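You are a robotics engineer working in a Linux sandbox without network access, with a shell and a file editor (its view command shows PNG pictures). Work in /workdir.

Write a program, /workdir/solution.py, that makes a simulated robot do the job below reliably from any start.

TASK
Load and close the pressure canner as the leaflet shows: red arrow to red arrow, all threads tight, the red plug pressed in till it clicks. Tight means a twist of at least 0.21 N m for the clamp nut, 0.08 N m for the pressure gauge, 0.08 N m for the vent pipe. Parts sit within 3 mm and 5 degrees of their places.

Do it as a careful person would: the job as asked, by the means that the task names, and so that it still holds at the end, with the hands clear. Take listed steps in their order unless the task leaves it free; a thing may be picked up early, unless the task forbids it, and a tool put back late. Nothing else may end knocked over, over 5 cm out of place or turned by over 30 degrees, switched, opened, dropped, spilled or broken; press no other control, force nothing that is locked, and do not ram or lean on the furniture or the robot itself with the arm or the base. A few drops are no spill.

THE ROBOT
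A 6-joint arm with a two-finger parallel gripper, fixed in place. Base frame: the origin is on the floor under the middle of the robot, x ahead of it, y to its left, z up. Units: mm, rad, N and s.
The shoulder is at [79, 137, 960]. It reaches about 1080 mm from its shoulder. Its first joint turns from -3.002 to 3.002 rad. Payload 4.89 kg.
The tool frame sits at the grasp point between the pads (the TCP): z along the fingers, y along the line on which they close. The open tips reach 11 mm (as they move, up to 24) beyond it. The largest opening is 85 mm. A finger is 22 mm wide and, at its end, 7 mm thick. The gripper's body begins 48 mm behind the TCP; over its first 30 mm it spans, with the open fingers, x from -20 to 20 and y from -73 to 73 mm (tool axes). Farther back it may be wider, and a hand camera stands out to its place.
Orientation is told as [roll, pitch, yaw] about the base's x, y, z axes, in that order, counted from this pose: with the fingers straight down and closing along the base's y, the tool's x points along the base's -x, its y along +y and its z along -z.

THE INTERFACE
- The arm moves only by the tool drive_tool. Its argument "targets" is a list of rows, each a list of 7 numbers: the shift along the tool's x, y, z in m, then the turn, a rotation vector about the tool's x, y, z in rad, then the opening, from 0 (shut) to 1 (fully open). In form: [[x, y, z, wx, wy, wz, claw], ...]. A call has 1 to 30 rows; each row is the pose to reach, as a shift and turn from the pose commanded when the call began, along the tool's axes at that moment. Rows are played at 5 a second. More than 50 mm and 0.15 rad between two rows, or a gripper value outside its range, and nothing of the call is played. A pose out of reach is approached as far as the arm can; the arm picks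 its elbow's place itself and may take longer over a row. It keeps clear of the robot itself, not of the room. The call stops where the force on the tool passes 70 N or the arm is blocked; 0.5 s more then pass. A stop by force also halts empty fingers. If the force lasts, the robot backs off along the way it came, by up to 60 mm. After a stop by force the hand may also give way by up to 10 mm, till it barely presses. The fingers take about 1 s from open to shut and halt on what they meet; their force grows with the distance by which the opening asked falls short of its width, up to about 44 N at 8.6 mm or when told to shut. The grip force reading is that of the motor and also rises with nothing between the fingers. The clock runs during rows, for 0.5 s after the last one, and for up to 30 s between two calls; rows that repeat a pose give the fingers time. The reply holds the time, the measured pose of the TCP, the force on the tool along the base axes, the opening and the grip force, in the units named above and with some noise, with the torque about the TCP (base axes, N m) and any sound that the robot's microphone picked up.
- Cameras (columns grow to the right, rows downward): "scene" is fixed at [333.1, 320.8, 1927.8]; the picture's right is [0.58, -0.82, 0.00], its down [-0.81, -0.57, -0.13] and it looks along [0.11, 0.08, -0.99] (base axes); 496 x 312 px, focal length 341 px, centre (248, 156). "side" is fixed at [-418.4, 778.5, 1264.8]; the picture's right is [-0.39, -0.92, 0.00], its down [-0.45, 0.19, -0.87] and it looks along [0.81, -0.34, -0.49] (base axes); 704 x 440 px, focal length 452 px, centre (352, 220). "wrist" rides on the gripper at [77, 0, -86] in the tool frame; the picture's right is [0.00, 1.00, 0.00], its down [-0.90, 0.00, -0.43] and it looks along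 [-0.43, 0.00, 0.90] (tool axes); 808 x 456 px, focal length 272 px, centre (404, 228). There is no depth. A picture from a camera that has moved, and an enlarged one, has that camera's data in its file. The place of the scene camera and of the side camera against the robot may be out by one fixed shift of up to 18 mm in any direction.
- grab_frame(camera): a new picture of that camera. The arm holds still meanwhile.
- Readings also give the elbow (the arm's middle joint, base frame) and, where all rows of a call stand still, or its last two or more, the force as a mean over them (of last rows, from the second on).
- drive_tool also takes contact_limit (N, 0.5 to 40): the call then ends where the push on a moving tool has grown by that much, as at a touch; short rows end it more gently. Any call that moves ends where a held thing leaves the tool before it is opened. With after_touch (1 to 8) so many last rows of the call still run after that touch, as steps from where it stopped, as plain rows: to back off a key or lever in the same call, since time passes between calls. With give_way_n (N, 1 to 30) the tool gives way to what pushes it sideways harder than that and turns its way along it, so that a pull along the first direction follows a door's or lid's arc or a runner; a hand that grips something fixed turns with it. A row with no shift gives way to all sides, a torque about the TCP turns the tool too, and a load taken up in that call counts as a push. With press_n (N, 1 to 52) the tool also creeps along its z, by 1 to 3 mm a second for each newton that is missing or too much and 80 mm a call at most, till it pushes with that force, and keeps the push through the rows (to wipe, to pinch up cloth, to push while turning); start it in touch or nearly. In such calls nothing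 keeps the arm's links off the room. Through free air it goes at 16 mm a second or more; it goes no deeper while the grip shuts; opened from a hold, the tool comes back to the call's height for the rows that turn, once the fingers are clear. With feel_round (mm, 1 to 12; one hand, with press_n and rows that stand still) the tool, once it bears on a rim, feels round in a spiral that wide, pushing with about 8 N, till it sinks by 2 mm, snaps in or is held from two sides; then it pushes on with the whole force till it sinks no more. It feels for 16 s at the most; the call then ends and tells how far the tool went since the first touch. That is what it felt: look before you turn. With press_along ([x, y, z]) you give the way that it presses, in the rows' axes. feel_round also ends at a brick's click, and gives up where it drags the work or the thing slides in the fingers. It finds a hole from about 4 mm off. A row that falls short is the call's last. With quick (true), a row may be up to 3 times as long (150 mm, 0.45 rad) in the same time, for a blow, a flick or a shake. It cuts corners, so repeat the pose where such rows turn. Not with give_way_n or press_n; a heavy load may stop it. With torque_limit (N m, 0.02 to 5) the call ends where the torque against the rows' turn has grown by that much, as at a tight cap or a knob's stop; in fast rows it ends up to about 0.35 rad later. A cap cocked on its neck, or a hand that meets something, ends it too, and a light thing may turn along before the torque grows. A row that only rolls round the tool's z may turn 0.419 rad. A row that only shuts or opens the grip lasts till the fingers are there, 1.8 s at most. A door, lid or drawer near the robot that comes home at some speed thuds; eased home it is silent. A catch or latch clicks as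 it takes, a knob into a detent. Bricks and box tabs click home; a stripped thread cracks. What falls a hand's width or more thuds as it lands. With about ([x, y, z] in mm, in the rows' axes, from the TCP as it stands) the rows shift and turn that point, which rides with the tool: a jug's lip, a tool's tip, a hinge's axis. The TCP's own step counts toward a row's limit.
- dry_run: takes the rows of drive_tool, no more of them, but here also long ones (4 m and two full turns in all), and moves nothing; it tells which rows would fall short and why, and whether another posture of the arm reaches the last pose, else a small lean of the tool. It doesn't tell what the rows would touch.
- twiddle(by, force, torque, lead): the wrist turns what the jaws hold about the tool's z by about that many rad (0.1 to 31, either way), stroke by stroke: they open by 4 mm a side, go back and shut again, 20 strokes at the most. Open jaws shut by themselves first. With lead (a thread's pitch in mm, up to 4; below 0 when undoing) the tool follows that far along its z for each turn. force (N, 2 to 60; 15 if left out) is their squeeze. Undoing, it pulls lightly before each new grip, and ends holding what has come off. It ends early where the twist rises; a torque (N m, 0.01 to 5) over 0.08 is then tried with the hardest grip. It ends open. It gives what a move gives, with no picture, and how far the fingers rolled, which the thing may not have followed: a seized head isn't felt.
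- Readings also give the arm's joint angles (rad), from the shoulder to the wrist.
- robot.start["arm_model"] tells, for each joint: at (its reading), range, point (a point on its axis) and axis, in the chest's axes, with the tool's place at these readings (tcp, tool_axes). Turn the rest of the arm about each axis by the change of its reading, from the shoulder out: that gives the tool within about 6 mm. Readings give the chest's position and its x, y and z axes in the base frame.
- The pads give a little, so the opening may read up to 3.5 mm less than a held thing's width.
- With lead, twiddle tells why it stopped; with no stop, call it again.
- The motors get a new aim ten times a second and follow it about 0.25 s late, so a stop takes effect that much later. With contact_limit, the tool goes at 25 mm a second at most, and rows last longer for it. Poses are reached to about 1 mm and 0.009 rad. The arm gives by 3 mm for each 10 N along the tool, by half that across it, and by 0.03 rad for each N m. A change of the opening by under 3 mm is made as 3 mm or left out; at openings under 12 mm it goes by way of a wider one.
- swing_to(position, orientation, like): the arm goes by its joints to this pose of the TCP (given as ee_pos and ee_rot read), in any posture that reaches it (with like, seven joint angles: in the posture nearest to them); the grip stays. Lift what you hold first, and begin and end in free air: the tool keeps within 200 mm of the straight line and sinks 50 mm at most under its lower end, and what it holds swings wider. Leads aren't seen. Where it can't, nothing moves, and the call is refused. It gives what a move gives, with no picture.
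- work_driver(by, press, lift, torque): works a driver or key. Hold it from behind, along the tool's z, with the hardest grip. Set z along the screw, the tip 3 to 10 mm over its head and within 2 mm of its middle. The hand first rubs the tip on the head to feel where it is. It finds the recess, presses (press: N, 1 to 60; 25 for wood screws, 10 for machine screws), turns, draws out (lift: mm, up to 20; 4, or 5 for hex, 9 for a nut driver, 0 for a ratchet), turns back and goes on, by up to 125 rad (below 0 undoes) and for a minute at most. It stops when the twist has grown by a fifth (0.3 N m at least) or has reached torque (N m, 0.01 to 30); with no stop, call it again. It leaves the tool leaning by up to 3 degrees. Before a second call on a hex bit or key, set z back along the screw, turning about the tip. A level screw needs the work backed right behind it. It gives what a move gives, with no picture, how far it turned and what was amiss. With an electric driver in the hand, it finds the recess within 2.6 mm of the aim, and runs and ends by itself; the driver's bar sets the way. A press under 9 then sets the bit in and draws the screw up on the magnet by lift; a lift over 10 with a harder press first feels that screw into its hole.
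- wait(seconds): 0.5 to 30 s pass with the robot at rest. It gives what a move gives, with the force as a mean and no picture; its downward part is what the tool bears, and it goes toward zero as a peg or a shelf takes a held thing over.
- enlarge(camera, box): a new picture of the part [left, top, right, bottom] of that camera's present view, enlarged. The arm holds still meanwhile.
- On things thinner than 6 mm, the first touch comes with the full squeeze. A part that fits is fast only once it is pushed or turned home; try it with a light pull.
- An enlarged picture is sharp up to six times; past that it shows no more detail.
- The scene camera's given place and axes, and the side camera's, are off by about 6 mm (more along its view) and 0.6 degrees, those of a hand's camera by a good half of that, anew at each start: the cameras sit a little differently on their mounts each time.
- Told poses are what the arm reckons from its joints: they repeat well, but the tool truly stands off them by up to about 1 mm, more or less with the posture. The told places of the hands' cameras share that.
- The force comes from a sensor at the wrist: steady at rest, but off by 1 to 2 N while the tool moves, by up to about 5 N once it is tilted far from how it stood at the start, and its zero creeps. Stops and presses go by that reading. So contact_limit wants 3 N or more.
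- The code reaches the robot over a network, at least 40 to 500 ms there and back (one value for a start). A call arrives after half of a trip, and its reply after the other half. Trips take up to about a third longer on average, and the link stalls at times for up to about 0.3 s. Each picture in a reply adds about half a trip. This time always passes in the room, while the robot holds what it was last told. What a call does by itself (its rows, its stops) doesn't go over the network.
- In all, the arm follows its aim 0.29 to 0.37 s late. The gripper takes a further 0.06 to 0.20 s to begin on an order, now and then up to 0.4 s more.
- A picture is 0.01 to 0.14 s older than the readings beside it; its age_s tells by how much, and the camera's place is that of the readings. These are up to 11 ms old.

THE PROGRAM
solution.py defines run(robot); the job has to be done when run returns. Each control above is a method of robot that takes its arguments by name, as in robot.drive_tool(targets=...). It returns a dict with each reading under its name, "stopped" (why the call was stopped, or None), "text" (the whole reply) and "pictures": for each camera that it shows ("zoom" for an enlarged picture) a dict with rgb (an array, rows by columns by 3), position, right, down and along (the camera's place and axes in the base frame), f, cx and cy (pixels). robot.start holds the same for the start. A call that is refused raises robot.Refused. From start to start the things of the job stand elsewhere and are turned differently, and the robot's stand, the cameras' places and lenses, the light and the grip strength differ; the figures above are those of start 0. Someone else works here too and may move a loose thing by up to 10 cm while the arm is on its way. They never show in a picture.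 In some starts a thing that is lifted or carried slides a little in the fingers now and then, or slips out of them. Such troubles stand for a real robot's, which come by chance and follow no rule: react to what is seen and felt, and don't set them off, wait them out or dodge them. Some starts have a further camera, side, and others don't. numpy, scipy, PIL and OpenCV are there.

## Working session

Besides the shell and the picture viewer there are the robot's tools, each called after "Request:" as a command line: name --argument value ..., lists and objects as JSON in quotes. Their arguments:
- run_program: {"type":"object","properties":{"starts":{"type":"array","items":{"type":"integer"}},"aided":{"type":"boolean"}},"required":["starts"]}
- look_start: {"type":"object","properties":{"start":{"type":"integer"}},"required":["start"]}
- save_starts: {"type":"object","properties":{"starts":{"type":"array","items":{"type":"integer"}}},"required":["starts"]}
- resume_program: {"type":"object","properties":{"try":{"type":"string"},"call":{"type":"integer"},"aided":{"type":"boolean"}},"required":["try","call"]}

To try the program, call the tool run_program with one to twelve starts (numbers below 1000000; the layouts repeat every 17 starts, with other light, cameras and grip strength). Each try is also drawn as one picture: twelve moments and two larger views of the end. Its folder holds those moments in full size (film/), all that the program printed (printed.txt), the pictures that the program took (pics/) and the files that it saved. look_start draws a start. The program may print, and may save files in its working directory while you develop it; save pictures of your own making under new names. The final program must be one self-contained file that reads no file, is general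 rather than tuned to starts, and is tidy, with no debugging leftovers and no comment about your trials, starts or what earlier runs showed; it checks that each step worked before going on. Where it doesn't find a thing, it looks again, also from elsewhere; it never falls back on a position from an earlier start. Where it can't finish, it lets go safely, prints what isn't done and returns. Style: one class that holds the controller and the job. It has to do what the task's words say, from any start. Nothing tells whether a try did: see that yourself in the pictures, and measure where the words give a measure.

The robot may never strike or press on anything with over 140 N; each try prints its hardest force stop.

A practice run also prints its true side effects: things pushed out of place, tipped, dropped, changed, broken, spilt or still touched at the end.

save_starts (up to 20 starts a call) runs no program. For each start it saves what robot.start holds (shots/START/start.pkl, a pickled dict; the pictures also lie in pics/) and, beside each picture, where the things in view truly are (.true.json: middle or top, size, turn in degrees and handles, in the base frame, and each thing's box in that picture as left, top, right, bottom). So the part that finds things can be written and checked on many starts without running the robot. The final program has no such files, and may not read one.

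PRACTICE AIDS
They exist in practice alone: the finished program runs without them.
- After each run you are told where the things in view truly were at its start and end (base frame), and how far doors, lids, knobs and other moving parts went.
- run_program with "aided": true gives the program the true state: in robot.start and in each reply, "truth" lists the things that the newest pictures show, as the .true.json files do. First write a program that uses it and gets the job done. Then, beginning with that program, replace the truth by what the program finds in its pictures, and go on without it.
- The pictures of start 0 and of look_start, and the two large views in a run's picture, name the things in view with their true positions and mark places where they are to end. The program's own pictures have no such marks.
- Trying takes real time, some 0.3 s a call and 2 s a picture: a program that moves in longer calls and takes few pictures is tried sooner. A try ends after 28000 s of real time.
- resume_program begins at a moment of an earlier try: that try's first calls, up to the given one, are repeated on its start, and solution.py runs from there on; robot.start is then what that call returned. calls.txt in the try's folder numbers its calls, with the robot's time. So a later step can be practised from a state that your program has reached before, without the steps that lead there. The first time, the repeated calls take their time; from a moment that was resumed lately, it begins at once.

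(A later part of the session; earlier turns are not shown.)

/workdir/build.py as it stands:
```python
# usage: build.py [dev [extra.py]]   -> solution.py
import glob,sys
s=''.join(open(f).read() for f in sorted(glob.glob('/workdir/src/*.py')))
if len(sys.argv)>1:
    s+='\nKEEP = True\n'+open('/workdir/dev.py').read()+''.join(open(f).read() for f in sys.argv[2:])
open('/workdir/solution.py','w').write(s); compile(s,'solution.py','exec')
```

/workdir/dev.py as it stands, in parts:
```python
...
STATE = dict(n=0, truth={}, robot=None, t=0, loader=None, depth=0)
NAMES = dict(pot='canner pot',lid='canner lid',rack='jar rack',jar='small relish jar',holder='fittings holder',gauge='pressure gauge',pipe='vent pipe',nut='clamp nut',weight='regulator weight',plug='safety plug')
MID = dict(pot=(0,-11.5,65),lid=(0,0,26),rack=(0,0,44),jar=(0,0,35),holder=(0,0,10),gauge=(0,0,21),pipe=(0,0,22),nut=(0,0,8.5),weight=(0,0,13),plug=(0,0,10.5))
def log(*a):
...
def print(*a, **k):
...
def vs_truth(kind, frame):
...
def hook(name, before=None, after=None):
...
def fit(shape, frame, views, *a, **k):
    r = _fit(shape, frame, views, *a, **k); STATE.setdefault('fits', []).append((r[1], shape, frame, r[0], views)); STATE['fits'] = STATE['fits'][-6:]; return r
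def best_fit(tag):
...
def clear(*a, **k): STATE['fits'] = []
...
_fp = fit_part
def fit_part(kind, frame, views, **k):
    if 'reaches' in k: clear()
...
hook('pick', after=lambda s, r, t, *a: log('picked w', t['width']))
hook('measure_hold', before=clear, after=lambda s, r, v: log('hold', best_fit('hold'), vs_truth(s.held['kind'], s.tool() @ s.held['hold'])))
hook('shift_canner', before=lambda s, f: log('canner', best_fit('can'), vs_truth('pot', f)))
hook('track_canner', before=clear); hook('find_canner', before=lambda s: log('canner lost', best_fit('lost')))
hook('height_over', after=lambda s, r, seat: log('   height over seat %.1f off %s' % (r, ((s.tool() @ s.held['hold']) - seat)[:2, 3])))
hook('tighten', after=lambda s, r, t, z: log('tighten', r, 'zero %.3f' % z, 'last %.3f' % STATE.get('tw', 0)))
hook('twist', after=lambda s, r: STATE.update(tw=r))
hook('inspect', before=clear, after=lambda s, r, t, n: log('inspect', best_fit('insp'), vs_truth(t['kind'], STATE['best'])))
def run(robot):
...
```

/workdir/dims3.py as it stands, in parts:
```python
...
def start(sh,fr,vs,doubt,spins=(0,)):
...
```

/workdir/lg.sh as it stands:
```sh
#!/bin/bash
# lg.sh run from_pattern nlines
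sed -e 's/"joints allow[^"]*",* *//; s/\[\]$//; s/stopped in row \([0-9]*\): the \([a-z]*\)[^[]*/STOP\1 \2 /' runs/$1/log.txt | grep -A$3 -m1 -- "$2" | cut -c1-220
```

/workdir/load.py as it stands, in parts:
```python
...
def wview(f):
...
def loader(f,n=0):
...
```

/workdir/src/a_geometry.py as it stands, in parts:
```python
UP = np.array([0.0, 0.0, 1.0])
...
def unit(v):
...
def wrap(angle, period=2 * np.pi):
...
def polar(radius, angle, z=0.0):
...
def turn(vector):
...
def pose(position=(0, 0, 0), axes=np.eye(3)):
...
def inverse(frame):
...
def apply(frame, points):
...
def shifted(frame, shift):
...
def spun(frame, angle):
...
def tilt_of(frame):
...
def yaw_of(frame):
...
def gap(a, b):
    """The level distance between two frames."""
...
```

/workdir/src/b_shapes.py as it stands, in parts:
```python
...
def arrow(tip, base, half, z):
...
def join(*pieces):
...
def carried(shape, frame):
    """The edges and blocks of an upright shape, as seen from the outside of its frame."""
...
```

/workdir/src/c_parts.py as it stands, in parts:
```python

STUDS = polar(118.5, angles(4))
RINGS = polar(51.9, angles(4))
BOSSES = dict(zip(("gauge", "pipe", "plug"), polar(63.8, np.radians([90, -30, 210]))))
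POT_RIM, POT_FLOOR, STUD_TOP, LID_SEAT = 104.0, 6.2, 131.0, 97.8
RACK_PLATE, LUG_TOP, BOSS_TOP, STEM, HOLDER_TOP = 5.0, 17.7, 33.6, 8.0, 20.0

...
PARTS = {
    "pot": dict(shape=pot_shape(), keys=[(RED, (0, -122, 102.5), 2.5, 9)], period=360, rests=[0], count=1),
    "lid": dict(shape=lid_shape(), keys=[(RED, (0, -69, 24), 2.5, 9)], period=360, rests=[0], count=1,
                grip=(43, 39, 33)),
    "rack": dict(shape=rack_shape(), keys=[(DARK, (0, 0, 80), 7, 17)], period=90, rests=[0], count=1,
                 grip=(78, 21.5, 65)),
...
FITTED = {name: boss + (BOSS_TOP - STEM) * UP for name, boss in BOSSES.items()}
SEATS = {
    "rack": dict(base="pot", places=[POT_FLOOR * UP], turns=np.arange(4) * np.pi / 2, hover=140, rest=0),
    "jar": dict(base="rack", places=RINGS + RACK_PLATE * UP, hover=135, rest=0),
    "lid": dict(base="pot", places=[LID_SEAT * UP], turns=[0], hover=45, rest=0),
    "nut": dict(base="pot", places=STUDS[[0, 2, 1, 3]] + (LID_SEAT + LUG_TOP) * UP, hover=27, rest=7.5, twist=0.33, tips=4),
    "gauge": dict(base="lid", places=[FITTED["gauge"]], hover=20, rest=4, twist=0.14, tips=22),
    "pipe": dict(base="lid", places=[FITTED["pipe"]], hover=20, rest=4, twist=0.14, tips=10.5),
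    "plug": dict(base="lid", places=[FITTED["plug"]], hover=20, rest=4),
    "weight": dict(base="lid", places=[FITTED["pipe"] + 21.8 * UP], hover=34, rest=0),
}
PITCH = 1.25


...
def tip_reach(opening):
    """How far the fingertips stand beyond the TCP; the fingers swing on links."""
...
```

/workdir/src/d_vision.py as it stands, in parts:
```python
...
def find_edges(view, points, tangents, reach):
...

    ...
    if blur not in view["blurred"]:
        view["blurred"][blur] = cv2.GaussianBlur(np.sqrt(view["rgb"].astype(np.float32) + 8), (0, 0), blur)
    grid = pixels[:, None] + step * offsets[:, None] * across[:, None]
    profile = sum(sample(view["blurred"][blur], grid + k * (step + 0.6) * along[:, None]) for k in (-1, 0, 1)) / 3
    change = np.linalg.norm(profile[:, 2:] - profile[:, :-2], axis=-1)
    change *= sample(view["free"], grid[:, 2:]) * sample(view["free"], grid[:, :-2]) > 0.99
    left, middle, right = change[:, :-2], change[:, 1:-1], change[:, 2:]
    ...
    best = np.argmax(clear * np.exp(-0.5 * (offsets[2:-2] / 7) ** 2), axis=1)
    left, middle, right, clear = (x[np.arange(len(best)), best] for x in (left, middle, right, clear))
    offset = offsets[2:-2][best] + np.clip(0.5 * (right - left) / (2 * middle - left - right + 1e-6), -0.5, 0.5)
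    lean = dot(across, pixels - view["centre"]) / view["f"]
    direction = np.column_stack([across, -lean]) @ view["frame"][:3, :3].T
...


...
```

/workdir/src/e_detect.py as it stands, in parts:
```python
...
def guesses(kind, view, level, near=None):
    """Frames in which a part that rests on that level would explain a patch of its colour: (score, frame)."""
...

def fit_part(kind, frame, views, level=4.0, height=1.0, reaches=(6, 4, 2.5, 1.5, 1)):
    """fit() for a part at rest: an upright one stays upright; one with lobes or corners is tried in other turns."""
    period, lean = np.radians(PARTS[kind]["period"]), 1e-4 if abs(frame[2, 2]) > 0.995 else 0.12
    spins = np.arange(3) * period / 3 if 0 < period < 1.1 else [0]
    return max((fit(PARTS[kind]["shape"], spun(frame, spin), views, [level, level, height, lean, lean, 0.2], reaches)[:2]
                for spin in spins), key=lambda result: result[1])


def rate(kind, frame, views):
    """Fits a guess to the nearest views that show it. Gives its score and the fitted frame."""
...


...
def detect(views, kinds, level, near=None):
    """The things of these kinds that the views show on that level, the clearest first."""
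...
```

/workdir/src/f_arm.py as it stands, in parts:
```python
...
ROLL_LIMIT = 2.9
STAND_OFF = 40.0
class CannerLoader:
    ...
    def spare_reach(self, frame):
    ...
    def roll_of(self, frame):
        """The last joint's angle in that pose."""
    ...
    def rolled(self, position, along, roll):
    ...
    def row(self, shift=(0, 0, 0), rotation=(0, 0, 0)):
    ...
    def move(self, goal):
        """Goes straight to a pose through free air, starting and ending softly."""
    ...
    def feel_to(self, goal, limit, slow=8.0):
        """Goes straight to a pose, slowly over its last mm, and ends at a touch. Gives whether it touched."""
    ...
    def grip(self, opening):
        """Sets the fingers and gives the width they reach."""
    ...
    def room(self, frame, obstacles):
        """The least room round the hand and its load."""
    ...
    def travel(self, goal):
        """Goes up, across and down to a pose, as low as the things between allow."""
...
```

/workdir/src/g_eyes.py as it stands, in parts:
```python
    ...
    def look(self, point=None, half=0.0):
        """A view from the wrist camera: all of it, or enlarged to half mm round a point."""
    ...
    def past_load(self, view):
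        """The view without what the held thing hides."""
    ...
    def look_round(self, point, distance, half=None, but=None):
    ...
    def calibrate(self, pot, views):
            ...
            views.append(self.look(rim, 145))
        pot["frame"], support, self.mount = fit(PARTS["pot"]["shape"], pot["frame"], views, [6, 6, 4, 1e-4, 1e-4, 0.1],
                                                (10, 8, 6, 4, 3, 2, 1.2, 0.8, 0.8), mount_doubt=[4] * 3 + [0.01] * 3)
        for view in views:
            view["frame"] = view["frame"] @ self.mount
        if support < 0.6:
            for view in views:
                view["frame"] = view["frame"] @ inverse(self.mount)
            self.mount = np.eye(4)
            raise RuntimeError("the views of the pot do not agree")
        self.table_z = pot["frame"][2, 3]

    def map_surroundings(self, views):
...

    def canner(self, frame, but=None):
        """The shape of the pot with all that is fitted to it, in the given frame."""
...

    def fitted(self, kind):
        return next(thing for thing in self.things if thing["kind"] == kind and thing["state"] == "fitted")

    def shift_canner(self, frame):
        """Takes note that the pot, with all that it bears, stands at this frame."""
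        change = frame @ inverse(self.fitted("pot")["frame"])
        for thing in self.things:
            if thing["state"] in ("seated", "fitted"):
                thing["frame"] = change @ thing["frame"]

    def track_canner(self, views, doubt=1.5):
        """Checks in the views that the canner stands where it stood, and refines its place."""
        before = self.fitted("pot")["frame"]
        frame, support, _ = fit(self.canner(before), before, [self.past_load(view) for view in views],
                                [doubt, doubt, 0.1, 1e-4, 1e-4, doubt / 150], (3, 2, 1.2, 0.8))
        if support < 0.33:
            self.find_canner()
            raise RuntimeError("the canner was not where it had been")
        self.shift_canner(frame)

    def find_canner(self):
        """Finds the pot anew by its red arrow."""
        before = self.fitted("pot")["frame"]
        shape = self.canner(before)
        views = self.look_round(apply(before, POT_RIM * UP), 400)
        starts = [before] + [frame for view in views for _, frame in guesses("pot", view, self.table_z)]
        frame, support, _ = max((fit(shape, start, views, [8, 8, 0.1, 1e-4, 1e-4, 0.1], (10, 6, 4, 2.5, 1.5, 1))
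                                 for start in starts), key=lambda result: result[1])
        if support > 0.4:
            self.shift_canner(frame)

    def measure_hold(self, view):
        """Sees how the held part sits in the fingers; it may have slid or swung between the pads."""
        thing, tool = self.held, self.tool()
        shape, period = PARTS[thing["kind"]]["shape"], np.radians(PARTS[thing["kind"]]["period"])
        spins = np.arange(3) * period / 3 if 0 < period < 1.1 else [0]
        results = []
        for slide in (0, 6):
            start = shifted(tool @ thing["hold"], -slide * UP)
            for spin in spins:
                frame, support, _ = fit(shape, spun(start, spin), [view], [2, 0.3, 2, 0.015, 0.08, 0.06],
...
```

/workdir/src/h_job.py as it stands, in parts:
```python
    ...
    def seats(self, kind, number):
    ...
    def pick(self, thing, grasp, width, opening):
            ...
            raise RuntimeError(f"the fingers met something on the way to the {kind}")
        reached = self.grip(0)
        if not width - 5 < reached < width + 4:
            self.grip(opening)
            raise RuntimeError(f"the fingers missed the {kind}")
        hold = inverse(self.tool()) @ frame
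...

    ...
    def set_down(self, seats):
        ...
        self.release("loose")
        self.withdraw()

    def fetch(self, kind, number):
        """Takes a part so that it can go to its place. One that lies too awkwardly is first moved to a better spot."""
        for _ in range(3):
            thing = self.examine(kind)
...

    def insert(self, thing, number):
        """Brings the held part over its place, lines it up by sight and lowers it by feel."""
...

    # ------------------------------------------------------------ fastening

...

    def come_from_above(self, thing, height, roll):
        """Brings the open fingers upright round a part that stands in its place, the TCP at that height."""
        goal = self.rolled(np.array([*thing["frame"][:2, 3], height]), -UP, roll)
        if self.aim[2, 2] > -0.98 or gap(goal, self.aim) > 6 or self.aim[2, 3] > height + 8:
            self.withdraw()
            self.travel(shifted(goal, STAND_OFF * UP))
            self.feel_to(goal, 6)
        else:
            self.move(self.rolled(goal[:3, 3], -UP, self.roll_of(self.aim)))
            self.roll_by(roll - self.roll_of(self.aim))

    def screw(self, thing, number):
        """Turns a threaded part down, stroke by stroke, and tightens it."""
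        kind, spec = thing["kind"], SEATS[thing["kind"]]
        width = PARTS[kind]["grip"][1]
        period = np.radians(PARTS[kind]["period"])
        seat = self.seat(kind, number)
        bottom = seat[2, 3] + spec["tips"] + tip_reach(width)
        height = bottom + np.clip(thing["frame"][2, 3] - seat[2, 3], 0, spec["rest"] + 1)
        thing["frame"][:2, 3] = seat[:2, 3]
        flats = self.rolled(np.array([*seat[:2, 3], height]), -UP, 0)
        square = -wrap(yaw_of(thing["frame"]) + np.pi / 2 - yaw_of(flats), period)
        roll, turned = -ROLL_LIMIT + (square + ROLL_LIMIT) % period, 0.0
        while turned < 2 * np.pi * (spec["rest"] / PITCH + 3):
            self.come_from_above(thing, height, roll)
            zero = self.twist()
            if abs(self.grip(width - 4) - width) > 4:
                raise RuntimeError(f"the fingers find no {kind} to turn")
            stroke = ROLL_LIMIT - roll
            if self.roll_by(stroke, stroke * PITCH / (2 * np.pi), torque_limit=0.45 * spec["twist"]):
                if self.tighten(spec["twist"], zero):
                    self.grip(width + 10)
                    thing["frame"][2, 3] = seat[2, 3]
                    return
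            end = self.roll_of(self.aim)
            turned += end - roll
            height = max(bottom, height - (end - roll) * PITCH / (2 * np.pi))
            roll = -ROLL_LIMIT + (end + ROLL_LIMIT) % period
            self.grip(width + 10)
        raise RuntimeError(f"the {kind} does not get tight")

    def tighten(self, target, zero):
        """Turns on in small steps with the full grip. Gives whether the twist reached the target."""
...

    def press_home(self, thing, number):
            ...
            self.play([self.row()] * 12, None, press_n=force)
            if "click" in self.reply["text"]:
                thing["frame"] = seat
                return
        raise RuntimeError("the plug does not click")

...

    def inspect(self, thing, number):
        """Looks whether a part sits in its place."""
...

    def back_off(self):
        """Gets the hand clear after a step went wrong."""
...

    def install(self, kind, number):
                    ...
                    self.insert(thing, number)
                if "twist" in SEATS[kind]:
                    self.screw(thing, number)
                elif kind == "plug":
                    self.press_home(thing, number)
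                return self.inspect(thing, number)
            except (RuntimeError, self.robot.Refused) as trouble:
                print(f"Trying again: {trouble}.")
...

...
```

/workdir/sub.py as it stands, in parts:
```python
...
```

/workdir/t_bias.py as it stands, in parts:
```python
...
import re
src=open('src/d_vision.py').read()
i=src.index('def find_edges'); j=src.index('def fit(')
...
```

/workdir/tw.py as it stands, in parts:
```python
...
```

```bash
cd /workdir && python - <<'E'
from sub import *
sub('src/d_vision.py',
 ('cv2.GaussianBlur(np.sqrt(view["rgb"].astype(np.float32) + 8), (0, 0), blur)','cv2.GaussianBlur(view["rgb"].astype(np.float32) + 8, (0, 0), blur)'),
 ('''    change = np.linalg.norm(profile[:, 2:] - profile[:, :-2], axis=-1)
''','''    change, slope = (np.linalg.norm(p[:, 2:] - p[:, :-2], axis=-1) for p in (profile ** 0.5, profile ** 1.5))
'''),
 ('''    left, middle, right, clear = (x[np.arange(len(best)), best] for x in (left, middle, right, clear))
    offset = offsets[2:-2][best] + np.clip(0.5 * (right - left) / (2 * middle - left - right + 1e-6), -0.5, 0.5)
''','''    left, middle, right, clear = (x[np.arange(len(best)), best] for x in (slope, slope[:, 1:], slope[:, 2:], clear))
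    offset = offsets[2:-2][best] + np.clip(0.5 * (right - left) / np.maximum(2 * middle - left - right, 1e-6), -1, 1)
'''))
open('src/d_vision.py','a').write('''

def fit_turns(shape, period, frame, *details, **options):
    """The best fit() from several first turns, since lobes, corners and studs are found only from close by."""
    spins = (0, -0.06, 0.06) if period > 60 else np.radians(np.arange(3 if period else 1) * period / 3)
    return max((fit(shape, spun(frame, spin), *details, **options) for spin in spins), key=lambda result: result[1])
''')
between('src/e_detect.py','def fit_part(','def rate(','''def fit_part(kind, frame, views, level=4.0, height=1.0, reaches=(6, 4, 2.5, 1.5, 1)):
    """The frame and support of a part at rest; an upright one stays upright."""
    lean = 1e-4 if abs(frame[2, 2]) > 0.995 else 0.12
    doubt = [level, level, height, lean, lean, 0.2]
    return fit_turns(PARTS[kind]["shape"], PARTS[kind]["period"], frame, views, doubt, reaches)[:2]


''')
s=open('src/c_parts.py').read().replace('102.5','103.3'); open('src/c_parts.py','w').write(s)
sub('src/c_parts.py',('polar(118.5,','polar(119.0,'),('polar(63.8,','polar(64.0,'),('104.0, 6.2, 131.0','104.8, 6.2, 131.0'),('5.0, 17.7, 33.6','5.0, 17.5, 33.6'),
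  ('rest=7.5, twist=0.33, tips=4','rest=7, twist=0.33, tips=7.5'),('places=[FITTED["plug"]], hover=20, rest=4','places=[FITTED["plug"]], hover=20, rest=1.5'))
sub('src/g_eyes.py',
 ('''        pot["frame"], support, self.mount = fit(PARTS["pot"]["shape"], pot["frame"], views, [6, 6, 4, 1e-4, 1e-4, 0.1],
                                                (10, 8, 6, 4, 3, 2, 1.2, 0.8, 0.8), mount_doubt=[4] * 3 + [0.01] * 3)
        for view in views:
            view["frame"] = view["frame"] @ self.mount
        if support < 0.6:
            for view in views:
                view["frame"] = view["frame"] @ inverse(self.mount)
            self.mount = np.eye(4)
            raise RuntimeError("the views of the pot do not agree")
        self.table_z = pot["frame"][2, 3]
''','''        frame, support, mount = fit_turns(PARTS["pot"]["shape"], 360, pot["frame"], views, [6, 6, 4, 1e-4, 1e-4, 0.1],
                                          (10, 8, 6, 4, 3, 2, 1.2, 0.8, 0.8), mount_doubt=[4] * 3 + [0.01] * 3)
        if support < 0.6:
            raise RuntimeError("the views of the pot do not agree")
        pot["frame"], self.mount, self.table_z = frame, mount, frame[2, 3]
        for view in views:
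            view["frame"] = view["frame"] @ mount
'''))
between('src/g_eyes.py','    def canner(self',None,'''    def fitted(self, kind):
        return next(thing for thing in self.things if thing["kind"] == kind and thing["state"] == "fitted")

    def borne(self, base=None):
        """The pot with all that it bears, or just one base (pot, rack or lid) with the small parts on it."""
        things = [thing for thing in self.things if thing["state"] in ("seated", "fitted")]
        return [thing for thing in things if base in (None, thing["kind"])
                or thing["kind"] not in BASES and SEATS[thing["kind"]]["base"] == base]

    def shape_of(self, things, frame):
        """The edges of these things in the given frame, with the whole canner to hide them."""
        def shapes(group):
            return join(*[carried(PARTS[thing["kind"]]["shape"], inverse(frame) @ thing["frame"]) for thing in group])
        return {"edges": shapes(things)["edges"], "blocks": shapes(self.borne())["blocks"]}

    def refit(self, base, views, doubt, reaches=(3, 2, 1.2, 0.8), starts=()):
        """Refines the place of the whole canner, or of one base on it. Gives whether the views bear it out."""
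        things, before = self.borne(base), self.fitted(base or "pot")["frame"]
        shape = self.shape_of(things, before)
        views, doubts = [self.past_load(view) for view in views], [doubt, doubt, min(doubt, 1), 1e-4, 1e-4, doubt / 100]
        frame, support, _ = max((fit(shape, start, views, doubts, reaches) for start in (before, *starts)),
                                key=lambda result: result[1])
        if support < 0.3:
            return False
        for thing in things:
            thing["frame"] = frame @ inverse(before) @ thing["frame"]
        return True

    def check_canner(self, views, doubt):
        """Makes sure that the canner stands where it stood. If it does not, finds it anew by the pot's red arrow."""
        if not self.refit(None, views, doubt):
            views = self.look_round(apply(self.fitted("pot")["frame"], POT_RIM * UP), 400)
            starts = [spun(frame, spin) for view in views for _, frame in guesses("pot", view, self.table_z)
                      for spin in (0, -0.06, 0.06)]
            self.refit(None, views, 10, (10, 6, 4, 2.5, 1.5, 1), starts)
            raise RuntimeError("the canner was not where it had been")

    def measure_hold(self, view):
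        """Sees how the held part sits in the fingers: it may have slid down between the pads, or swung."""
        thing, tool = self.held, self.tool()
        part, across = PARTS[thing["kind"]], unit(tool[:3, 1] * (1, 1, 0))
        axes = np.column_stack([np.cross(across, UP), across, UP])
        results = []
        for slide, play, handicap in ((0, 0.15, 0), (6, 0.15, 0.03), (0, 2, 0.12), (6, 2, 0.15)):
            frame, support, _ = fit_turns(part["shape"], part["period"] * (part["period"] <= 60),
                                          shifted(tool @ thing["hold"], -slide * UP), [view],
                                          [play, 0.3, 2, 0.01, 0.05, 0.06], (5, 3.5, 2.5, 1.5, 1, 0.7), axes=axes)
            results.append((support - handicap, frame))
        support, frame = max(results, key=lambda result: result[0])
        if support > 0.3:
            thing["hold"] = inverse(tool) @ frame
''')
sub('src/c_parts.py',('PITCH = 1.25\n','BASES = ("pot", "rack", "lid")\nPITCH = 1.25\n'))
between('src/h_job.py','    def insert(self','    # ------------------------------------------------------------ fastening','''    def sight_seat(self, kind, over):
        """Measures the base of the held part from where the load does not hide it; over is the hand's pose above it."""
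        base = SEATS[kind]["base"]
        if kind in BASES:
            obstacles = self.obstacles()
            self.travel(min((over @ pose((0, side, -20)) for side in (-190, 190)), key=lambda frame:
                            gap(frame, self.aim) + 1e3 * (self.spare_reach(frame) < 20 or self.room(frame, obstacles) < 22)))
            views = [self.look()]
            self.measure_hold(views[0])
        elif base == "rack":
            self.travel(over)
            views = [self.look()]
        else:
            views = self.look_round(apply(self.fitted("lid")["frame"], BOSS_TOP * UP), 230, 135)
        self.check_canner(views, 1.5)
        self.refit(base, views, 1.0)

    def insert(self, thing, number):
        """Brings the held part over its place, lines it up by sight, lowers it by feel and lets go."""
        kind, spec = thing["kind"], SEATS[thing["kind"]]
        _, seat = self.best_seat(self.seats(kind, number), thing["grasp"], thing["width"], self.obstacles())
        rise = (spec["hover"] - spec["rest"]) * UP
        self.sight_seat(kind, shifted(seat @ thing["grasp"], rise))
        seat = self.seat(kind, number, like=seat) if "turns" in spec else pose(self.seat(kind, number)[:3, 3], seat[:3, :3])
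        self.travel(shifted(seat @ thing["grasp"], spec["hover"] * UP))
        view = self.look()
        self.measure_hold(view)
        if kind not in BASES:
            self.check_canner([view], 0.01)
        self.aim = self.tool()
        goal = self.tool_for(seat)
        self.move(shifted(goal, (spec["hover"] - 4) * UP))
        error = (goal - self.tool())[:3, 3] * (1, 1, 0)
        self.feel_to(shifted(goal, 0.7 * error + (spec["rest"] - 4) * UP), 6, slow=22)
        first = self.height_over(seat) - spec["rest"]
        if first > 1.8:
            self.play([self.row()] * 3, None, press_n=9, feel_round=3, press_along=(-UP @ self.aim[:3, :3]).tolist())
            if self.height_over(seat) - spec["rest"] > max(1.8, min(3, first - 2.5)):
                self.move(shifted(self.aim, (spec["hover"] - self.height_over(seat)) * UP))
                raise RuntimeError(f"the {kind} does not go into its place")
        self.release("seated")

''')
between('src/h_job.py','    def come_from_above','    def tighten','''    def come_from_above(self, thing, height, roll):
        """Brings the open fingers upright round a part that stands in its place, the TCP at that height."""
        goal = self.rolled(np.array([*thing["frame"][:2, 3], height]), -UP, roll)
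        if self.aim[2, 2] > -0.98 or gap(goal, self.aim) > 6 or self.aim[2, 3] > height + 8:
            self.travel(shifted(goal, STAND_OFF * UP))
            self.feel_to(goal, 6)
            if self.tool()[2, 3] > height + 3:
                raise RuntimeError(f"the fingers met something on the way to the {thing['kind']}")
        else:
            square = self.rolled(goal[:3, 3], -UP, self.roll_of(self.aim))
            if np.abs(square - self.aim).max() > 0.05:
                self.move(square)
            self.roll_by(roll - self.roll_of(self.aim))

    def screw(self, thing, number):
        """Turns a threaded part down, stroke by stroke, and tightens it."""
        kind, spec = thing["kind"], SEATS[thing["kind"]]
        width, period = PARTS[kind]["grip"][1], np.radians(PARTS[kind]["period"])
        seat = self.seat(kind, number)
        bottom = seat[2, 3] + spec["tips"] + tip_reach(width)
        height = bottom + np.clip(thing["frame"][2, 3] - seat[2, 3], 0, spec["rest"])
        square = -wrap(yaw_of(thing["frame"]) + np.pi / 2 - yaw_of(self.rolled(seat[:3, 3], -UP, 0)), period)
        roll, turned, idle = -ROLL_LIMIT + (square + ROLL_LIMIT) % period, 0.0, []
        self.opening = width + 14
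        while turned < 2 * np.pi * (spec["rest"] / PITCH + 2):
            self.come_from_above(thing, height, roll)
            idle.append(self.reply["moment"][2])
            if not width - 3.5 < self.grip(width - 5) < width + 4:
                raise RuntimeError(f"the fingers find no {kind} to turn")
            stroke = ROLL_LIMIT - roll
            sink = min(height - bottom, stroke * PITCH / (2 * np.pi))
            stopped = self.roll_by(stroke, sink, torque_limit=0.45 * spec["twist"])
            tight = stopped and self.tighten(spec["twist"], np.mean(idle[-8:]))
            end = self.roll_of(self.aim)
            self.grip(width + 10)
            idle.append(self.reply["moment"][2])
            if tight:
                return
            turned += end - roll
            height -= min(height - bottom, (end - roll) * PITCH / (2 * np.pi))
            roll = -ROLL_LIMIT + (end + ROLL_LIMIT) % period
        raise RuntimeError(f"the {kind} does not get tight")

''')
sub('src/h_job.py',('''        self.withdraw()
        self.grip(0)
        goal = self.rolled(np.array([*seat[:2, 3], top]), -UP, self.roll_of(self.aim))
        self.move(shifted(goal, 15 * UP))
''','''        self.grip(0)
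        goal = self.rolled(np.array([*thing["frame"][:2, 3], top]), -UP, self.roll_of(self.aim))
        self.travel(shifted(goal, 15 * UP))
'''),('''            if "click" in self.reply["text"]:
                thing["frame"] = seat
                return
''','''            if "snap" in self.reply["text"] or "click" in self.reply["text"]:
                return
'''))
between('src/h_job.py','    def inspect(self','    def back_off','''    def inspect(self, thing, number, lift=0.0):
        """Draws the hand back and looks whether a part sits in its place, or that much above it."""
        kind, part = thing["kind"], PARTS[thing["kind"]]
        self.withdraw()
        self.grip(max(self.opening, 60))
        seat = shifted(self.seat(kind, number, like=thing["frame"]), lift * UP)
        thing["frame"] = seat
        frame, support, _ = fit_turns(self.shape_of([thing], seat), part["period"] * (part["period"] <= 60), seat,
                                      [self.look()], [2, 2, 0.4, 0.02, 0.02, 0.06], (5, 3.5, 2.5, 1.5, 1, 0.7))
        miss = np.linalg.norm((frame - seat)[:3, 3])
        twisted = abs(wrap(yaw_of(frame) - yaw_of(seat))) if kind in BASES else 0
        if support < 0.3 or miss > 5 or max(twisted, tilt_of(frame)) > 0.07:
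            print("INSPECT", kind, support, miss, twisted, tilt_of(frame))
        place = frame[:2, 3] if kind in (*BASES, "jar") else (frame + seat)[:2, 3] / 2
        thing["frame"] = pose((*place, seat[2, 3]), turn(yaw_of(frame) * UP))

''')
sub('src/h_job.py',('''                if "twist" in SEATS[kind]:
                    self.screw(thing, number)
                elif kind == "plug":
                    self.press_home(thing, number)
                return self.inspect(thing, number)
''','''                self.inspect(thing, number, SEATS[kind]["rest"])
                if SEATS[kind]["rest"]:
                    (self.press_home if kind == "plug" else self.screw)(thing, number)
                    self.inspect(thing, number)
                thing["state"] = "fitted"
                return
'''))
s=open('dev.py').read()
i=s.index("hook('shift_canner'"); j=s.index("hook('height_over'")
s=s[:i]+"hook('refit', before=clear, after=lambda s, r, base, *a, **k: log('refit', base, r, best_fit('can%s' % (base or '')), vs_truth(base or 'pot', s.fitted(base or 'pot')['frame'])))\n"+s[j:]
s=s.replace("after=lambda s, r, t, n: log('inspect'","after=lambda s, r, t, *a: log('inspect'")
s=s.replace("[-6:]; return r","[-14:]; return r")
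s=s.replace("after=lambda s, r, v: log('hold', best_fit('hold'), vs_truth","after=lambda s, r, v: log('hold', best_fit('hold'), 'moved', np.round((s.tool() @ (s.held['hold'] - STATE['h0']))[:3, 3], 1), vs_truth").replace("hook('measure_hold', before=clear,","hook('measure_hold', before=lambda s, v: (clear(), STATE.update(h0=s.held['hold'].copy())),")
open('dev.py','w').write(s)
E
cat > x_strip.py <<'E'

def special(L):
    L.work()
    if int(L.robot.start['ee_pos'][0] * 10) % 3 or not [t for t in L.things if t['kind'] == 'plug' and t['state'] == 'fitted']: return
    print('strip test')
    for thing in [t for t in L.things if t['kind'] == 'nut'][:2] + [L.fitted('gauge')]:
        kind = thing['kind']; width, period = PARTS[kind]['grip'][1], np.radians(PARTS[kind]['period'])
        square = -wrap(yaw_of(thing["frame"]) + np.pi / 2 - yaw_of(L.rolled(thing['frame'][:3, 3], -UP, 0)), period)
        L.opening = width + 14
        L.come_from_above(thing, thing['frame'][2, 3] + SEATS[kind]['tips'] + tip_reach(width), square)
        out = ['zero %.2f' % L.reply['moment'][2]]; L.grip(0)
        for step, count in ((-0.08, 16), (0.08, 14), (0.025, 50)):
            out.append('|')
            for k in range(count):
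                L.roll_by(step); out.append('%d' % round(100 * L.reply['moment'][2]) + ('H' if 'heard' in L.reply['text'] else '') + ('(%.2f,%.1f)' % (L.reply['joint angles'][6] - square, L.reply['width']) if k % 5 == 4 else ''))
                if 'crack' in L.reply['text'] or L.reply['stopped'] or L.reply['moment'][2] > 2.2: break
        log('STRIP', kind, ' '.join(out))
        L.grip(width + 12); L.withdraw()
    L.stand_clear()
E
python - <<'E'
from load import *
import re
for run,n in (('008_start2',2),('008_start1',1),('008_start4',4)):
    L=loader(glob.glob(f'runs/{run}/s*rack0.pkl')[0],n)
    fs=sorted(glob.glob(f'runs/{run}/w0[0-3]*.pkl')); k=int(glob.glob(f'runs/{run}/s*rack0.pkl')[0].split('/')[-1][1:4])
    views=[wview(f) for f in fs if int(f[-7:-4])<=k][1:]
    t0=time.time(); pot=detect(views[:-5],['pot'],735)[0]; print(len(views),pot['score'],np.degrees(yaw_of(pot['frame'])),time.time()-t0)
    f,s,m=fit_turns(PARTS["pot"]["shape"], 360, pot["frame"], views, [6, 6, 4, 1e-4, 1e-4, 0.1],(10, 8, 6, 4, 3, 2, 1.2, 0.8, 0.8), mount_doubt=[4] * 3 + [0.01] * 3)
    print(s,apply(f,MID['pot']),np.degrees(yaw_of(f)),m[:3,3],[ (t['centre'],t['yaw']) for t in views[-1]['truth'] if t['name']==NAMES['pot']],time.time()-t0)
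E
```

```text
11 0.48560774374346233 -44.9280932105779 11.837156295776367
0.9040809 [525.06 525.36 798.69] -45.065314649111315 [ 2.12 -0.39 -0.34] [([526.0, 526.0, 800.0], -45.0)] 14.046957015991211
11 0.3630416732241626 -34.889793100114744 7.238587856292725
0.8441549 [510.58 594.07 798.79] -35.08487671111923 [2.05 2.16 1.9 ] [([510.0, 592.0, 800.0], -35.0)] 9.389886856079102
12 0.5473435788463095 -127.78802428191318 9.156030178070068
0.89847857 [443.13 632.74 799.98] -127.98547589777148 [ 0.23 -3.19 -1.51] [([444.0, 633.0, 800.0], -128.0)] 11.324558019638062
```

```bash
cd /workdir && python build.py dev x_strip.py
```

```text
(no output)
```

Request:
run_program --starts '[0,3,5,6,7,9,10,11,13,14]' --aided true

```text
start 0: the simulator could not run this start; take another

start 3: the simulator could not run this start; take another

start 5: the simulator could not run this start; take another

start 6: the simulator could not run this start; take another

start 7: the simulator could not run this start; take another

start 9: the simulator could not run this start; take another

start 10: the simulator could not run this start; take another

start 11: the simulator could not run this start; take another

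start 13: the simulator could not run this start; take another

start 14: the program ran to its end; ended at 2113 s after 768 calls; force stops 0; side effects: none; picture: runs/009_start14/film.png
truly, at the start (base frame, mm): canner pot middle [513.0, 503.0, 800.0], turned -49.0 degrees; jar rack middle [760.0, 362.0, 779.0], turned 136.0 degrees; small relish jar middle [701.0, 36.0, 770.0], turned 38.0 degrees; small relish jar middle [597.0, 265.0, 770.0], turned -87.0 degrees; small relish jar middle [656.0, 178.0, 770.0], turned -76.0 degrees; small relish jar middle [743.0, 111.0, 770.0], turned -143.0 degrees; canner lid middle [357.0, 757.0, 761.0], turned 137.0 degrees; regulator weight middle [279.0, 492.0, 748.0], turned 32.0 degrees; clamp nut middle [137.0, 642.0, 743.0], turned 85.0 degrees; clamp nut middle [38.0, 698.0, 743.0], turned -139.0 degrees; clamp nut middle [223.0, 560.0, 743.0], turned 93.0 degrees; clamp nut middle [267.0, 631.0, 743.0], turned -154.0 degrees; pressure gauge middle [912.0, 164.0, 756.0], turned 176.0 degrees; vent pipe middle [902.0, 233.0, 750.0], turned -25.0 degrees; safety plug middle [576.0, 194.0, 746.0], turned 127.0 degrees
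truly, at the end (base frame, mm): canner pot middle [513.0, 502.0, 800.0], turned -50.0 degrees; jar rack middle [523.0, 509.0, 785.0], turned 130.0 degrees; small relish jar middle [520.0, 457.0, 781.0], turned -50.0 degrees; small relish jar middle [575.0, 505.0, 781.0], turned -99.0 degrees; small relish jar middle [472.0, 512.0, 781.0], turned 92.0 degrees; small relish jar middle [527.0, 560.0, 781.0], turned -50.0 degrees; canner lid middle [522.0, 509.0, 859.0], turned -50.0 degrees; regulator weight middle [279.0, 492.0, 748.0], turned 32.0 degrees; clamp nut middle [403.0, 519.0, 858.0], turned 34.0 degrees; clamp nut middle [532.0, 628.0, 858.0], turned 141.0 degrees; clamp nut middle [640.0, 500.0, 858.0], turned -7.0 degrees; clamp nut middle [512.0, 391.0, 858.0], turned 142.0 degrees; pressure gauge middle [571.0, 550.0, 879.0], turned -142.0 degrees; vent pipe middle [533.0, 446.0, 880.0], turned 18.0 degrees; safety plug middle [515.0, 230.0, 746.0], turned 133.0 degrees
#600 INSPECT pipe 0.8577451 0.9548055891193563 0 0.13255105291100627
#636 INSPECT pipe 0.71196795 0.7069610444579857 0 0.13255550888984594
#661 Trying again: the canner was not where it had been.
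#672 Trying again: the canner was not where it had been.
#683 Trying again: the canner was not where it had been.
#694 Trying again: the canner was not where it had been.
#705 Trying again: the canner was not where it had been.
#716 Trying again: the canner was not where it had been.
#727 Trying again: the canner was not where it had been.
#738 Trying again: the canner was not where it had been.
#749 Trying again: the canner was not where it had been.
#760 Trying again: the canner was not where it had been.
#760 Stopped: the plug could not be fitted. Not fitted: plug, weight.
```

```bash
cd /workdir; ls runs | tail -12; for d in runs/009*; do echo $d $(ls $d | wc -l) $(tail -1 $d/log.txt 2>/dev/null | cut -c1-100); done; free -m; df -h /workdir /tmp | cat; dmesg 2>/dev/null | tail -5; cat /sys/fs/cgroup/memory.events /sys/fs/cgroup/memory.peak /sys/fs/cgroup/memory.max 2>/dev/null; du -sh runs
```

```text
008_start2
008_start4
009_start0
009_start10
009_start11
009_start13
009_start14
009_start3
009_start5
009_start6
009_start7
009_start9
runs/009_start0 18 73.0 #35 calib [-0.93 -2. 2.78] [ 2.46 -5.9 -1.62] tz 733.9 sup 0.87 d [ 0.4 -3.1 -2.9] tilt 0
runs/009_start10 17 76.2 #33 calib [0.14 1.09 7.87] [ 2.73 0.47 -4.33] tz 734.1 sup 0.90 d [ 2.8 2.3 -6.5] tilt 0.0
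runs/009_start11 17 74.5 #33 calib [ 2.26 -0.23 5.13] [ 1.77 -2.5 -6.38] tz 734.3 sup 0.88 d [-0.4 2.1 -1.4] tilt 0
runs/009_start13 17 74.9 #33 calib [0.45 0.52 9.7 ] [ -0.45 -10.45 -3.06] tz 734.3 sup 0.88 d [ 4.6 1.6 -4.7] tilt 0
runs/009_start14 266 2112.5 #768 end cpu 327.054974157
runs/009_start3 18 74.8 #35 calib [ 0.73 1.69 -0.14] [13.18 3.18 1. ] tz 733.9 sup 0.90 d [-4. -0.7 0.5] tilt 0
runs/009_start5 17 76.6 #33 calib [-3.29 0.52 -8.76] [-0.79 -2.42 4.91] tz 734.1 sup 0.88 d [ 0.1 -5.4 8.1] tilt 0
runs/009_start6 16 70.1 #31 calib [ 2.69 0.71 -2.15] [ 3.43 -3.1 -2.84] tz 734.3 sup 0.91 d [-1.7 -0.7 2.3] tilt 0
runs/009_start7 17 78.2 #33 calib [-4.94 1.6 -9.32] [ 5.13 -4.9 6.29] tz 733.9 sup 0.70 d [ 0.1 -1.7 1.4] tilt 0
runs/009_start9 17 77.9 #33 calib [ 0.8 2.44 -1.12] [-1.57 4.8 -2.33] tz 734.9 sup 0.85 d [0.3 3.5 1.9] tilt 0.0
               total        used        free      shared  buff/cache   available
Mem:            3984         352        3392          13         460        3632
Swap:              0           0           0
Filesystem      Size  Used Avail Use% Mounted on
/dev/vda        252G  2.6G   79G   4% /
/dev/vda        252G  2.6G   79G   4% /
1.2G	runs
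```

```bash
cd /workdir && grep -v "   drive" runs/009_start14/log.txt | sed -n '/install lid/,/#672/p' | cut -c1-170
```

```text
 449.9 #153 ==== install lid 0
 464.1 #158 register lid 0.90 [357 756 733] t0 ERR [ 0.2 -1.  -2.3] tilt 0/0 yaw 137/137
 464.1 #158 plan lean 0 tilt 0 roll -1.8 w 39 open 61 at [ 0.   0.  55.8]
 471.8 #161 pregrasp sup 0.83 d [-0.2  0.6 -0.1] tilt 0.0 dyaw -0.0 col 0.91 ERR [ 0.1 -0.3 -2.3] tilt 0/0 yaw 137/137
 480.7 #164 picked w 39.6
 492.6 #168 hold sup 0.87 d [-0.2 -1.3  0.3] tilt 0.1 dyaw 0.0 moved [-0.3 -1.2  0.3] ERR [-0.7 -1.8 -2. ] tilt 0/0 yaw -48/-48
 492.6 #168 refit None True sup 0.76 d [-1.2 -0.9  0.4] tilt 0.0 dyaw 0.1 ERR [-0.3 -2.4 -0.6] tilt 0/0 yaw -48/-49
 492.6 #168 refit pot True sup 0.71 d [-0.1  0.6  0.2] tilt 0.0 dyaw -0.1 ERR [-0.5 -1.8 -0.5] tilt 0/0 yaw -48/-49
 498.9 #171 hold sup 0.82 d [ 0.3  0.  -0. ] tilt 0.1 dyaw -0.0 moved [0.3 0.1 0. ] ERR [-0.6 -1.1 -2.6] tilt 0/0 yaw -48/-48
 507.4 #173    height over seat -1.6 off [0.07 0.17]
 514.0 #177 inspect sup 0.81 d [ 0.4 -0.  -1.3] tilt 0.3 dyaw -0.3 ERR [ 0.4 -1.2 -1.9] tilt 0/0 yaw -48/-49
 514.0 #177 ==== install nut 0
 525.7 #182 register nut 0.87 [223 559 734] t0 ERR [ 0.3 -1.  -0.7] tilt 0/0 yaw 20/93
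 525.7 #182 plan lean 0 tilt 0 roll 0.0 w 30 open 52 at [ 0.   0.  27.2]
 533.5 #185 pregrasp sup 0.99 d [-0.2 -0.2 -0.2] tilt 0.0 dyaw 0.2 col 0.97 ERR [ 0.1 -1.2 -0.8] tilt 0/0 yaw 20/93
 542.4 #188 picked w 30.4
 554.6 #193 refit None True sup 0.88 d [ 0.3  0.4 -1.5] tilt 0.0 dyaw 0.0 ERR [-0.2 -1.4 -2. ] tilt 0/0 yaw -48/-49
 554.6 #193 refit pot True sup 0.85 d [0.5 0.8 0.4] tilt 0.0 dyaw -0.1 ERR [ 0.3 -0.6 -1.6] tilt 0/0 yaw -48/-49
 562.0 #196 hold sup 0.95 d [ 1.1 -0.1 -0.6] tilt 0.2 dyaw 0.3 moved [ 0.2 -0.4  0.4] ERR [-0.1 -0.8 -1.3] tilt 0/0 yaw -10/61
 562.0 #196 refit None True sup 0.86 d [-0.  0.  0.] tilt 0.0 dyaw 0.0 ERR [ 0.3 -0.6 -1.6] tilt 0/0 yaw -48/-49
 569.3 #198    height over seat 7.4 off [-0.41  0.29]
 575.8 #202 inspect sup 0.94 d [ 0.3  0.1 -0.1] tilt 0.2 dyaw -8.6 ERR [ 1.  -1.4 -1.9] tilt 0/0 yaw -45/61
 727.0 #264 tighten True zero -0.014 last 0.347
 733.3 #268 inspect sup 0.81 d [-0.5  0.5 -0.1] tilt 0.0 dyaw 5.2 ERR [ 0.2  0.  -0.9] tilt 0/0 yaw -43/-7
 733.3 #268 ==== install nut 1
 747.9 #273 register nut 0.94 [137 641 733] t0 ERR [ 0.4 -0.6 -1.6] tilt 0/0 yaw 12/85
 747.9 #273 plan lean 0 tilt 0 roll 0.1 w 30 open 52 at [ 0.   0.  27.2]
 755.4 #276 pregrasp sup 0.93 d [-0.2  0.2  0. ] tilt 0.0 dyaw 0.1 col 1.00 ERR [ 0.3 -0.4 -1.6] tilt 0/0 yaw 12/85
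 764.3 #279 picked w 31.6
 776.9 #284 refit None True sup 0.88 d [ 0.1 -0.2  0.7] tilt 0.0 dyaw -0.2 ERR [ 0.4 -0.7 -0.8] tilt 0/0 yaw -48/-49
 776.9 #284 refit pot True sup 0.88 d [ 0.   0.2 -0.6] tilt 0.0 dyaw 0.0 ERR [ 0.4 -0.6 -1.4] tilt 0/0 yaw -48/-49
 783.9 #287 hold sup 0.94 d [ 0.5 -0.5 -0.1] tilt 0.2 dyaw -0.2 moved [ 0.5 -0.5 -0.1] ERR [ 0.8 -1.  -2.6] tilt 0/0 yaw -11/61
 783.9 #287 refit None True sup 0.72 d [ 0. -0.  0.] tilt 0.0 dyaw 0.0 ERR [ 0.4 -0.6 -1.4] tilt 0/0 yaw -48/-49
 791.5 #289    height over seat 6.2 off [-0.39 -0.28]
 798.0 #293 inspect sup 0.90 d [-0.3 -0.4 -0.1] tilt 0.2 dyaw -8.5 ERR [ 0.1 -1.5 -1.7] tilt 0/0 yaw -45/61
 921.6 #338 tighten False zero -0.015 last 0.147
 949.2 #353 tighten True zero -0.016 last 0.383
 955.5 #357 inspect sup 0.92 d [-0.3  0.2 -0.1] tilt 0.3 dyaw -0.7 ERR [ 0.   0.1 -0.8] tilt 0/0 yaw -37/34
 955.5 #357 ==== install nut 2
 967.9 #362 register nut 0.95 [ 39 697 733] t0 ERR [ 0.8 -1.1 -1. ] tilt 0/0 yaw 5/-139
 967.9 #362 plan lean 0 tilt 0 roll -0.1 w 30 open 52 at [ 0.   0.  27.2]
 975.9 #365 pregrasp sup 0.96 d [ 0.1  0.1 -0.2] tilt 0.0 dyaw -0.0 col 0.98 ERR [ 0.9 -1.  -1.2] tilt 0/0 yaw 5/-139
 984.8 #368 picked w 31.6
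 997.7 #373 refit None True sup 0.90 d [-0.1 -0.4 -0.9] tilt 0.0 dyaw 0.1 ERR [ 0.4 -1.  -2.3] tilt 0/0 yaw -48/-49
 997.7 #373 refit pot True sup 0.92 d [ 0.2 -0.1  0.2] tilt 0.1 dyaw -0.0 ERR [ 0.5 -1.1 -2.2] tilt 0/0 yaw -48/-49
1004.9 #376 hold sup 0.96 d [ 0.5 -0.6  0.3] tilt 0.2 dyaw 0.9 moved [ 0.5 -0.6  0.3] ERR [ 0.4 -1.2 -1.3] tilt 0/0 yaw -40/175
1004.9 #376 refit None True sup 0.84 d [0. 0. 0.] tilt 0.1 dyaw 0.0 ERR [ 0.5 -1.1 -2.2] tilt 0/0 yaw -48/-49
1012.3 #378    height over seat 7.7 off [-0.26  0.48]
1018.7 #382 inspect sup 0.97 d [0.1 0.7 0. ] tilt 0.3 dyaw -3.3 ERR [ 1.  -1.1 -2.3] tilt 0/0 yaw -40/176
1147.3 #429 tighten True zero -0.017 last 0.343
1153.7 #433 inspect sup 0.76 d [-0.5  0.4 -0.1] tilt 0.2 dyaw -1.3 ERR [-0.5 -1.4 -1.4] tilt 0/0 yaw -38/142
1153.7 #433 ==== install nut 3
1166.9 #438 register nut 0.93 [268 630 734] t0 ERR [ 0.9 -1.5 -0.4] tilt 0/0 yaw 25/-154
1166.9 #438 plan lean 0 tilt 0 roll -0.1 w 30 open 52 at [ 0.   0.  27.2]
1174.2 #441 pregrasp sup 0.95 d [-0.1 -0.2 -0.4] tilt 0.0 dyaw -11.6 col 0.95 ERR [ 0.8 -1.7 -0.8] tilt 0/0 yaw 26/-154
1183.3 #444 picked w 30.4
1195.2 #449 refit None True sup 0.88 d [-0.1  0.2  0. ] tilt 0.2 dyaw -0.2 ERR [ 0.4 -0.9 -2.2] tilt 0/0 yaw -48/-49
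1195.2 #449 refit pot True sup 0.89 d [-0.  -0.1 -0.1] tilt 0.3 dyaw -0.0 ERR [ 0.4 -0.9 -2.2] tilt 0/0 yaw -48/-49
1202.2 #452 hold sup 0.92 d [ 1.6 -0.1 -0.2] tilt 0.4 dyaw 1.3 moved [ 1.6 -0.1 -0.2] ERR [ 0.8 -1.5 -2. ] tilt 0/0 yaw -9/170
1202.2 #452 refit None True sup 0.80 d [ 0. -0. -0.] tilt 0.5 dyaw 0.0 ERR [ 0.4 -0.9 -2.2] tilt 0/0 yaw -48/-49
1209.6 #454    height over seat 7.7 off [ 0.05 -0.11]
1215.9 #458 inspect sup 0.94 d [ 0.5 -0.   0.1] tilt 1.0 dyaw 2.4 ERR [ 1.3 -1.1 -2.3] tilt 0/0 yaw -46/170
1339.8 #503 tighten True zero -0.025 last 0.320
1346.4 #507 inspect sup 0.83 d [-0.6  0.1 -0. ] tilt 0.9 dyaw -8.4 ERR [ 0.3 -1.  -1.5] tilt 0/0 yaw -33/142
1346.4 #507 ==== install gauge 0
1358.8 #512 register gauge 0.59 [912 162 733] t0 ERR [-0.3 -1.6 -2.2] tilt 0/0 yaw 39/176
1358.8 #512 plan lean 0 tilt 0 roll -0.0 w 44 open 66 at [ 0.  0. 44.]
1367.2 #515 pregrasp sup 0.65 d [ 0.  -0.2  0.3] tilt 0.0 dyaw -0.0 col 1.00 ERR [-0.3 -1.8 -1.9] tilt 0/0 yaw 39/176
1376.3 #518 picked w 44.4
1389.0 #523 refit None True sup 0.86 d [ 0.  -0.2  0.2] tilt 0.9 dyaw -0.1 ERR [ 0.4 -1.1 -2. ] tilt 1/0 yaw -49/-49
1389.0 #523 refit lid True sup 0.84 d [-0.  -0.   0.1] tilt 1.5 dyaw -0.0 ERR [ 0.9 -1.4 -2.1] tilt 1/0 yaw -49/-49
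1396.2 #526 hold sup 0.81 d [ 0.2  0.  -0.1] tilt 0.4 dyaw 0.0 moved [ 0.2  0.  -0.1] ERR [-0.1 -0.6 -1.9] tilt 0/0 yaw 98/-146
1396.2 #526 refit None True sup 0.86 d [-0. -0. -0.] tilt 1.5 dyaw 0.0 ERR [ 0.4 -1.1 -2.1] tilt 1/0 yaw -48/-49
1403.4 #528    height over seat 2.5 off [0.25 0.65]
1409.4 #532 inspect sup 0.66 d [ 0.2 -0.5 -0.1] tilt 3.4 dyaw -0.1 ERR [ 0.6 -1.5 -0.6] tilt 2/0 yaw -9/-146
1455.4 #550 tighten False zero -0.010 last 0.320
1504.7 #571 tighten True zero -0.009 last 0.143
1511.3 #575 inspect sup 0.74 d [ 1.1 -1.  -0.1] tilt 3.3 dyaw 0.0 ERR [ 0.3 -0.8 -1.6] tilt 2/0 yaw -9/-142
1511.3 #575 ==== install pipe 0
1524.0 #580 register pipe 0.60 [920 223 740] t65 ERR [-0.1 -1.2 -1.2] tilt 65/65 yaw -128/-25
1524.0 #580 plan lean 39 tilt 25 roll 0.6 w 23 open 33 at [-7.7 13.2 30.1]
1532.4 #583 pregrasp sup 0.72 d [-0.4 -0.7  0. ] tilt 1.8 dyaw -1.8 col 0.95 ERR [-0.2 -1.3 -1.2] tilt 65/65 yaw -130/-25
1541.2 #586 picked w 24.0
1553.6 #591 refit None True sup 0.83 d [ 0.1 -1.3  0.5] tilt 2.6 dyaw -0.8 ERR [ 0.5 -1.2 -1.6] tilt 3/0 yaw -49/-50
1553.6 #591 refit lid True sup 0.68 d [-0.1 -0.3  0.8] tilt 5.0 dyaw -0.1 ERR [-0.2 -1.9 -1. ] tilt 6/0 yaw -49/-50
1561.4 #594 hold sup 0.72 d [-0.7 -0.4 -0.3] tilt 0.6 dyaw -0.6 moved [-0.  -0.1 -0.5] ERR [ 0.1 -0.2 -2.4] tilt 0/0 yaw -101/18
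1561.4 #594 refit None True sup 0.62 d [ 0. -0. -0.] tilt 4.5 dyaw 0.0 ERR [ 0.5 -1.2 -1.8] tilt 5/0 yaw -49/-50
1568.4 #596    height over seat 1.6 off [-0.16 -0.04]
1574.5 #600 PRINT INSPECT pipe 0.8577451 0.9548055891193563 0 0.13255105291100627
1574.5 #600 inspect sup 0.86 d [ 0.5 -0.8  0. ] tilt 10.7 dyaw 2.0 ERR [ 0.3 -1.4  0. ] tilt 7/0 yaw -47/18
1656.1 #632 tighten True zero 0.000 last 0.607
1662.3 #636 PRINT INSPECT pipe 0.71196795 0.7069610444579857 0 0.13255550888984594
1662.3 #636 inspect sup 0.71 d [-0.2 -0.7  0.1] tilt 10.7 dyaw -1.4 ERR [-0.3 -1.1 -1. ] tilt 7/0 yaw -30/18
1662.3 #636 ==== install plug 0
1673.7 #641 register plug 0.91 [576 193 734] t0 ERR [ 0.2 -1.1 -1.8] tilt 0/0 yaw 0/127
1673.7 #641 plan lean 0 tilt 0 roll -0.0 w 21 open 43 at [ 0.   0.  34.3]
1681.2 #644 pregrasp sup 1.00 d [ 0.1 -0.   0. ] tilt 0.0 dyaw 0.0 col 1.00 ERR [ 0.3 -1.1 -1.8] tilt 0/0 yaw 0/127
1689.8 #647 picked w 19.6
1702.1 #652 refit None True sup 0.47 d [ 0.3 -0.3  2.5] tilt 7.8 dyaw -0.2 ERR [ 0.8 -1.2  0.1] tilt 9/0 yaw -48/-50
1702.1 #652 refit lid True sup 0.32 d [ 0.2 -0.5 -0. ] tilt 15.3 dyaw -0.5 ERR [ 0.4 -2.6 -1. ] tilt 18/0 yaw -46/-50
1712.4 #656 hold sup 0.75 d [ 0.  -0.2 -0.9] tilt 0.9 dyaw -0.0 moved [ 0.  -0.2 -0.9] ERR [ 0.5 -0.6 -2.1] tilt 1/1 yaw 61/-172
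1712.4 #656 refit None False sup 0.21 d [-0.  0. -0.] tilt 13.5 dyaw -0.0 ERR [ 0.8 -1.2  0.1] tilt 9/0 yaw -48/-50
1723.7 #661 refit None True sup 0.41 d [0.9 1.1 2.2] tilt 0.0 dyaw -0.5 ERR [ 0.4  3.4 -0.9] tilt 13/0 yaw -46/-50
1723.7 #661 PRINT Trying again: the canner was not where it had been.
1753.2 #667 refit None False sup 0.17 d [ 0.1 -0.5 -0.3] tilt 19.1 dyaw -0.3 ERR [ 0.4  3.4 -0.9] tilt 13/0 yaw -46/-50
1764.1 #672 refit None True sup 0.31 d [ 1.4 -2.3  0.1] tilt 0.0 dyaw -1.8 ERR [-0.8  1.1 -4.5] tilt 19/0 yaw -45/-50
```

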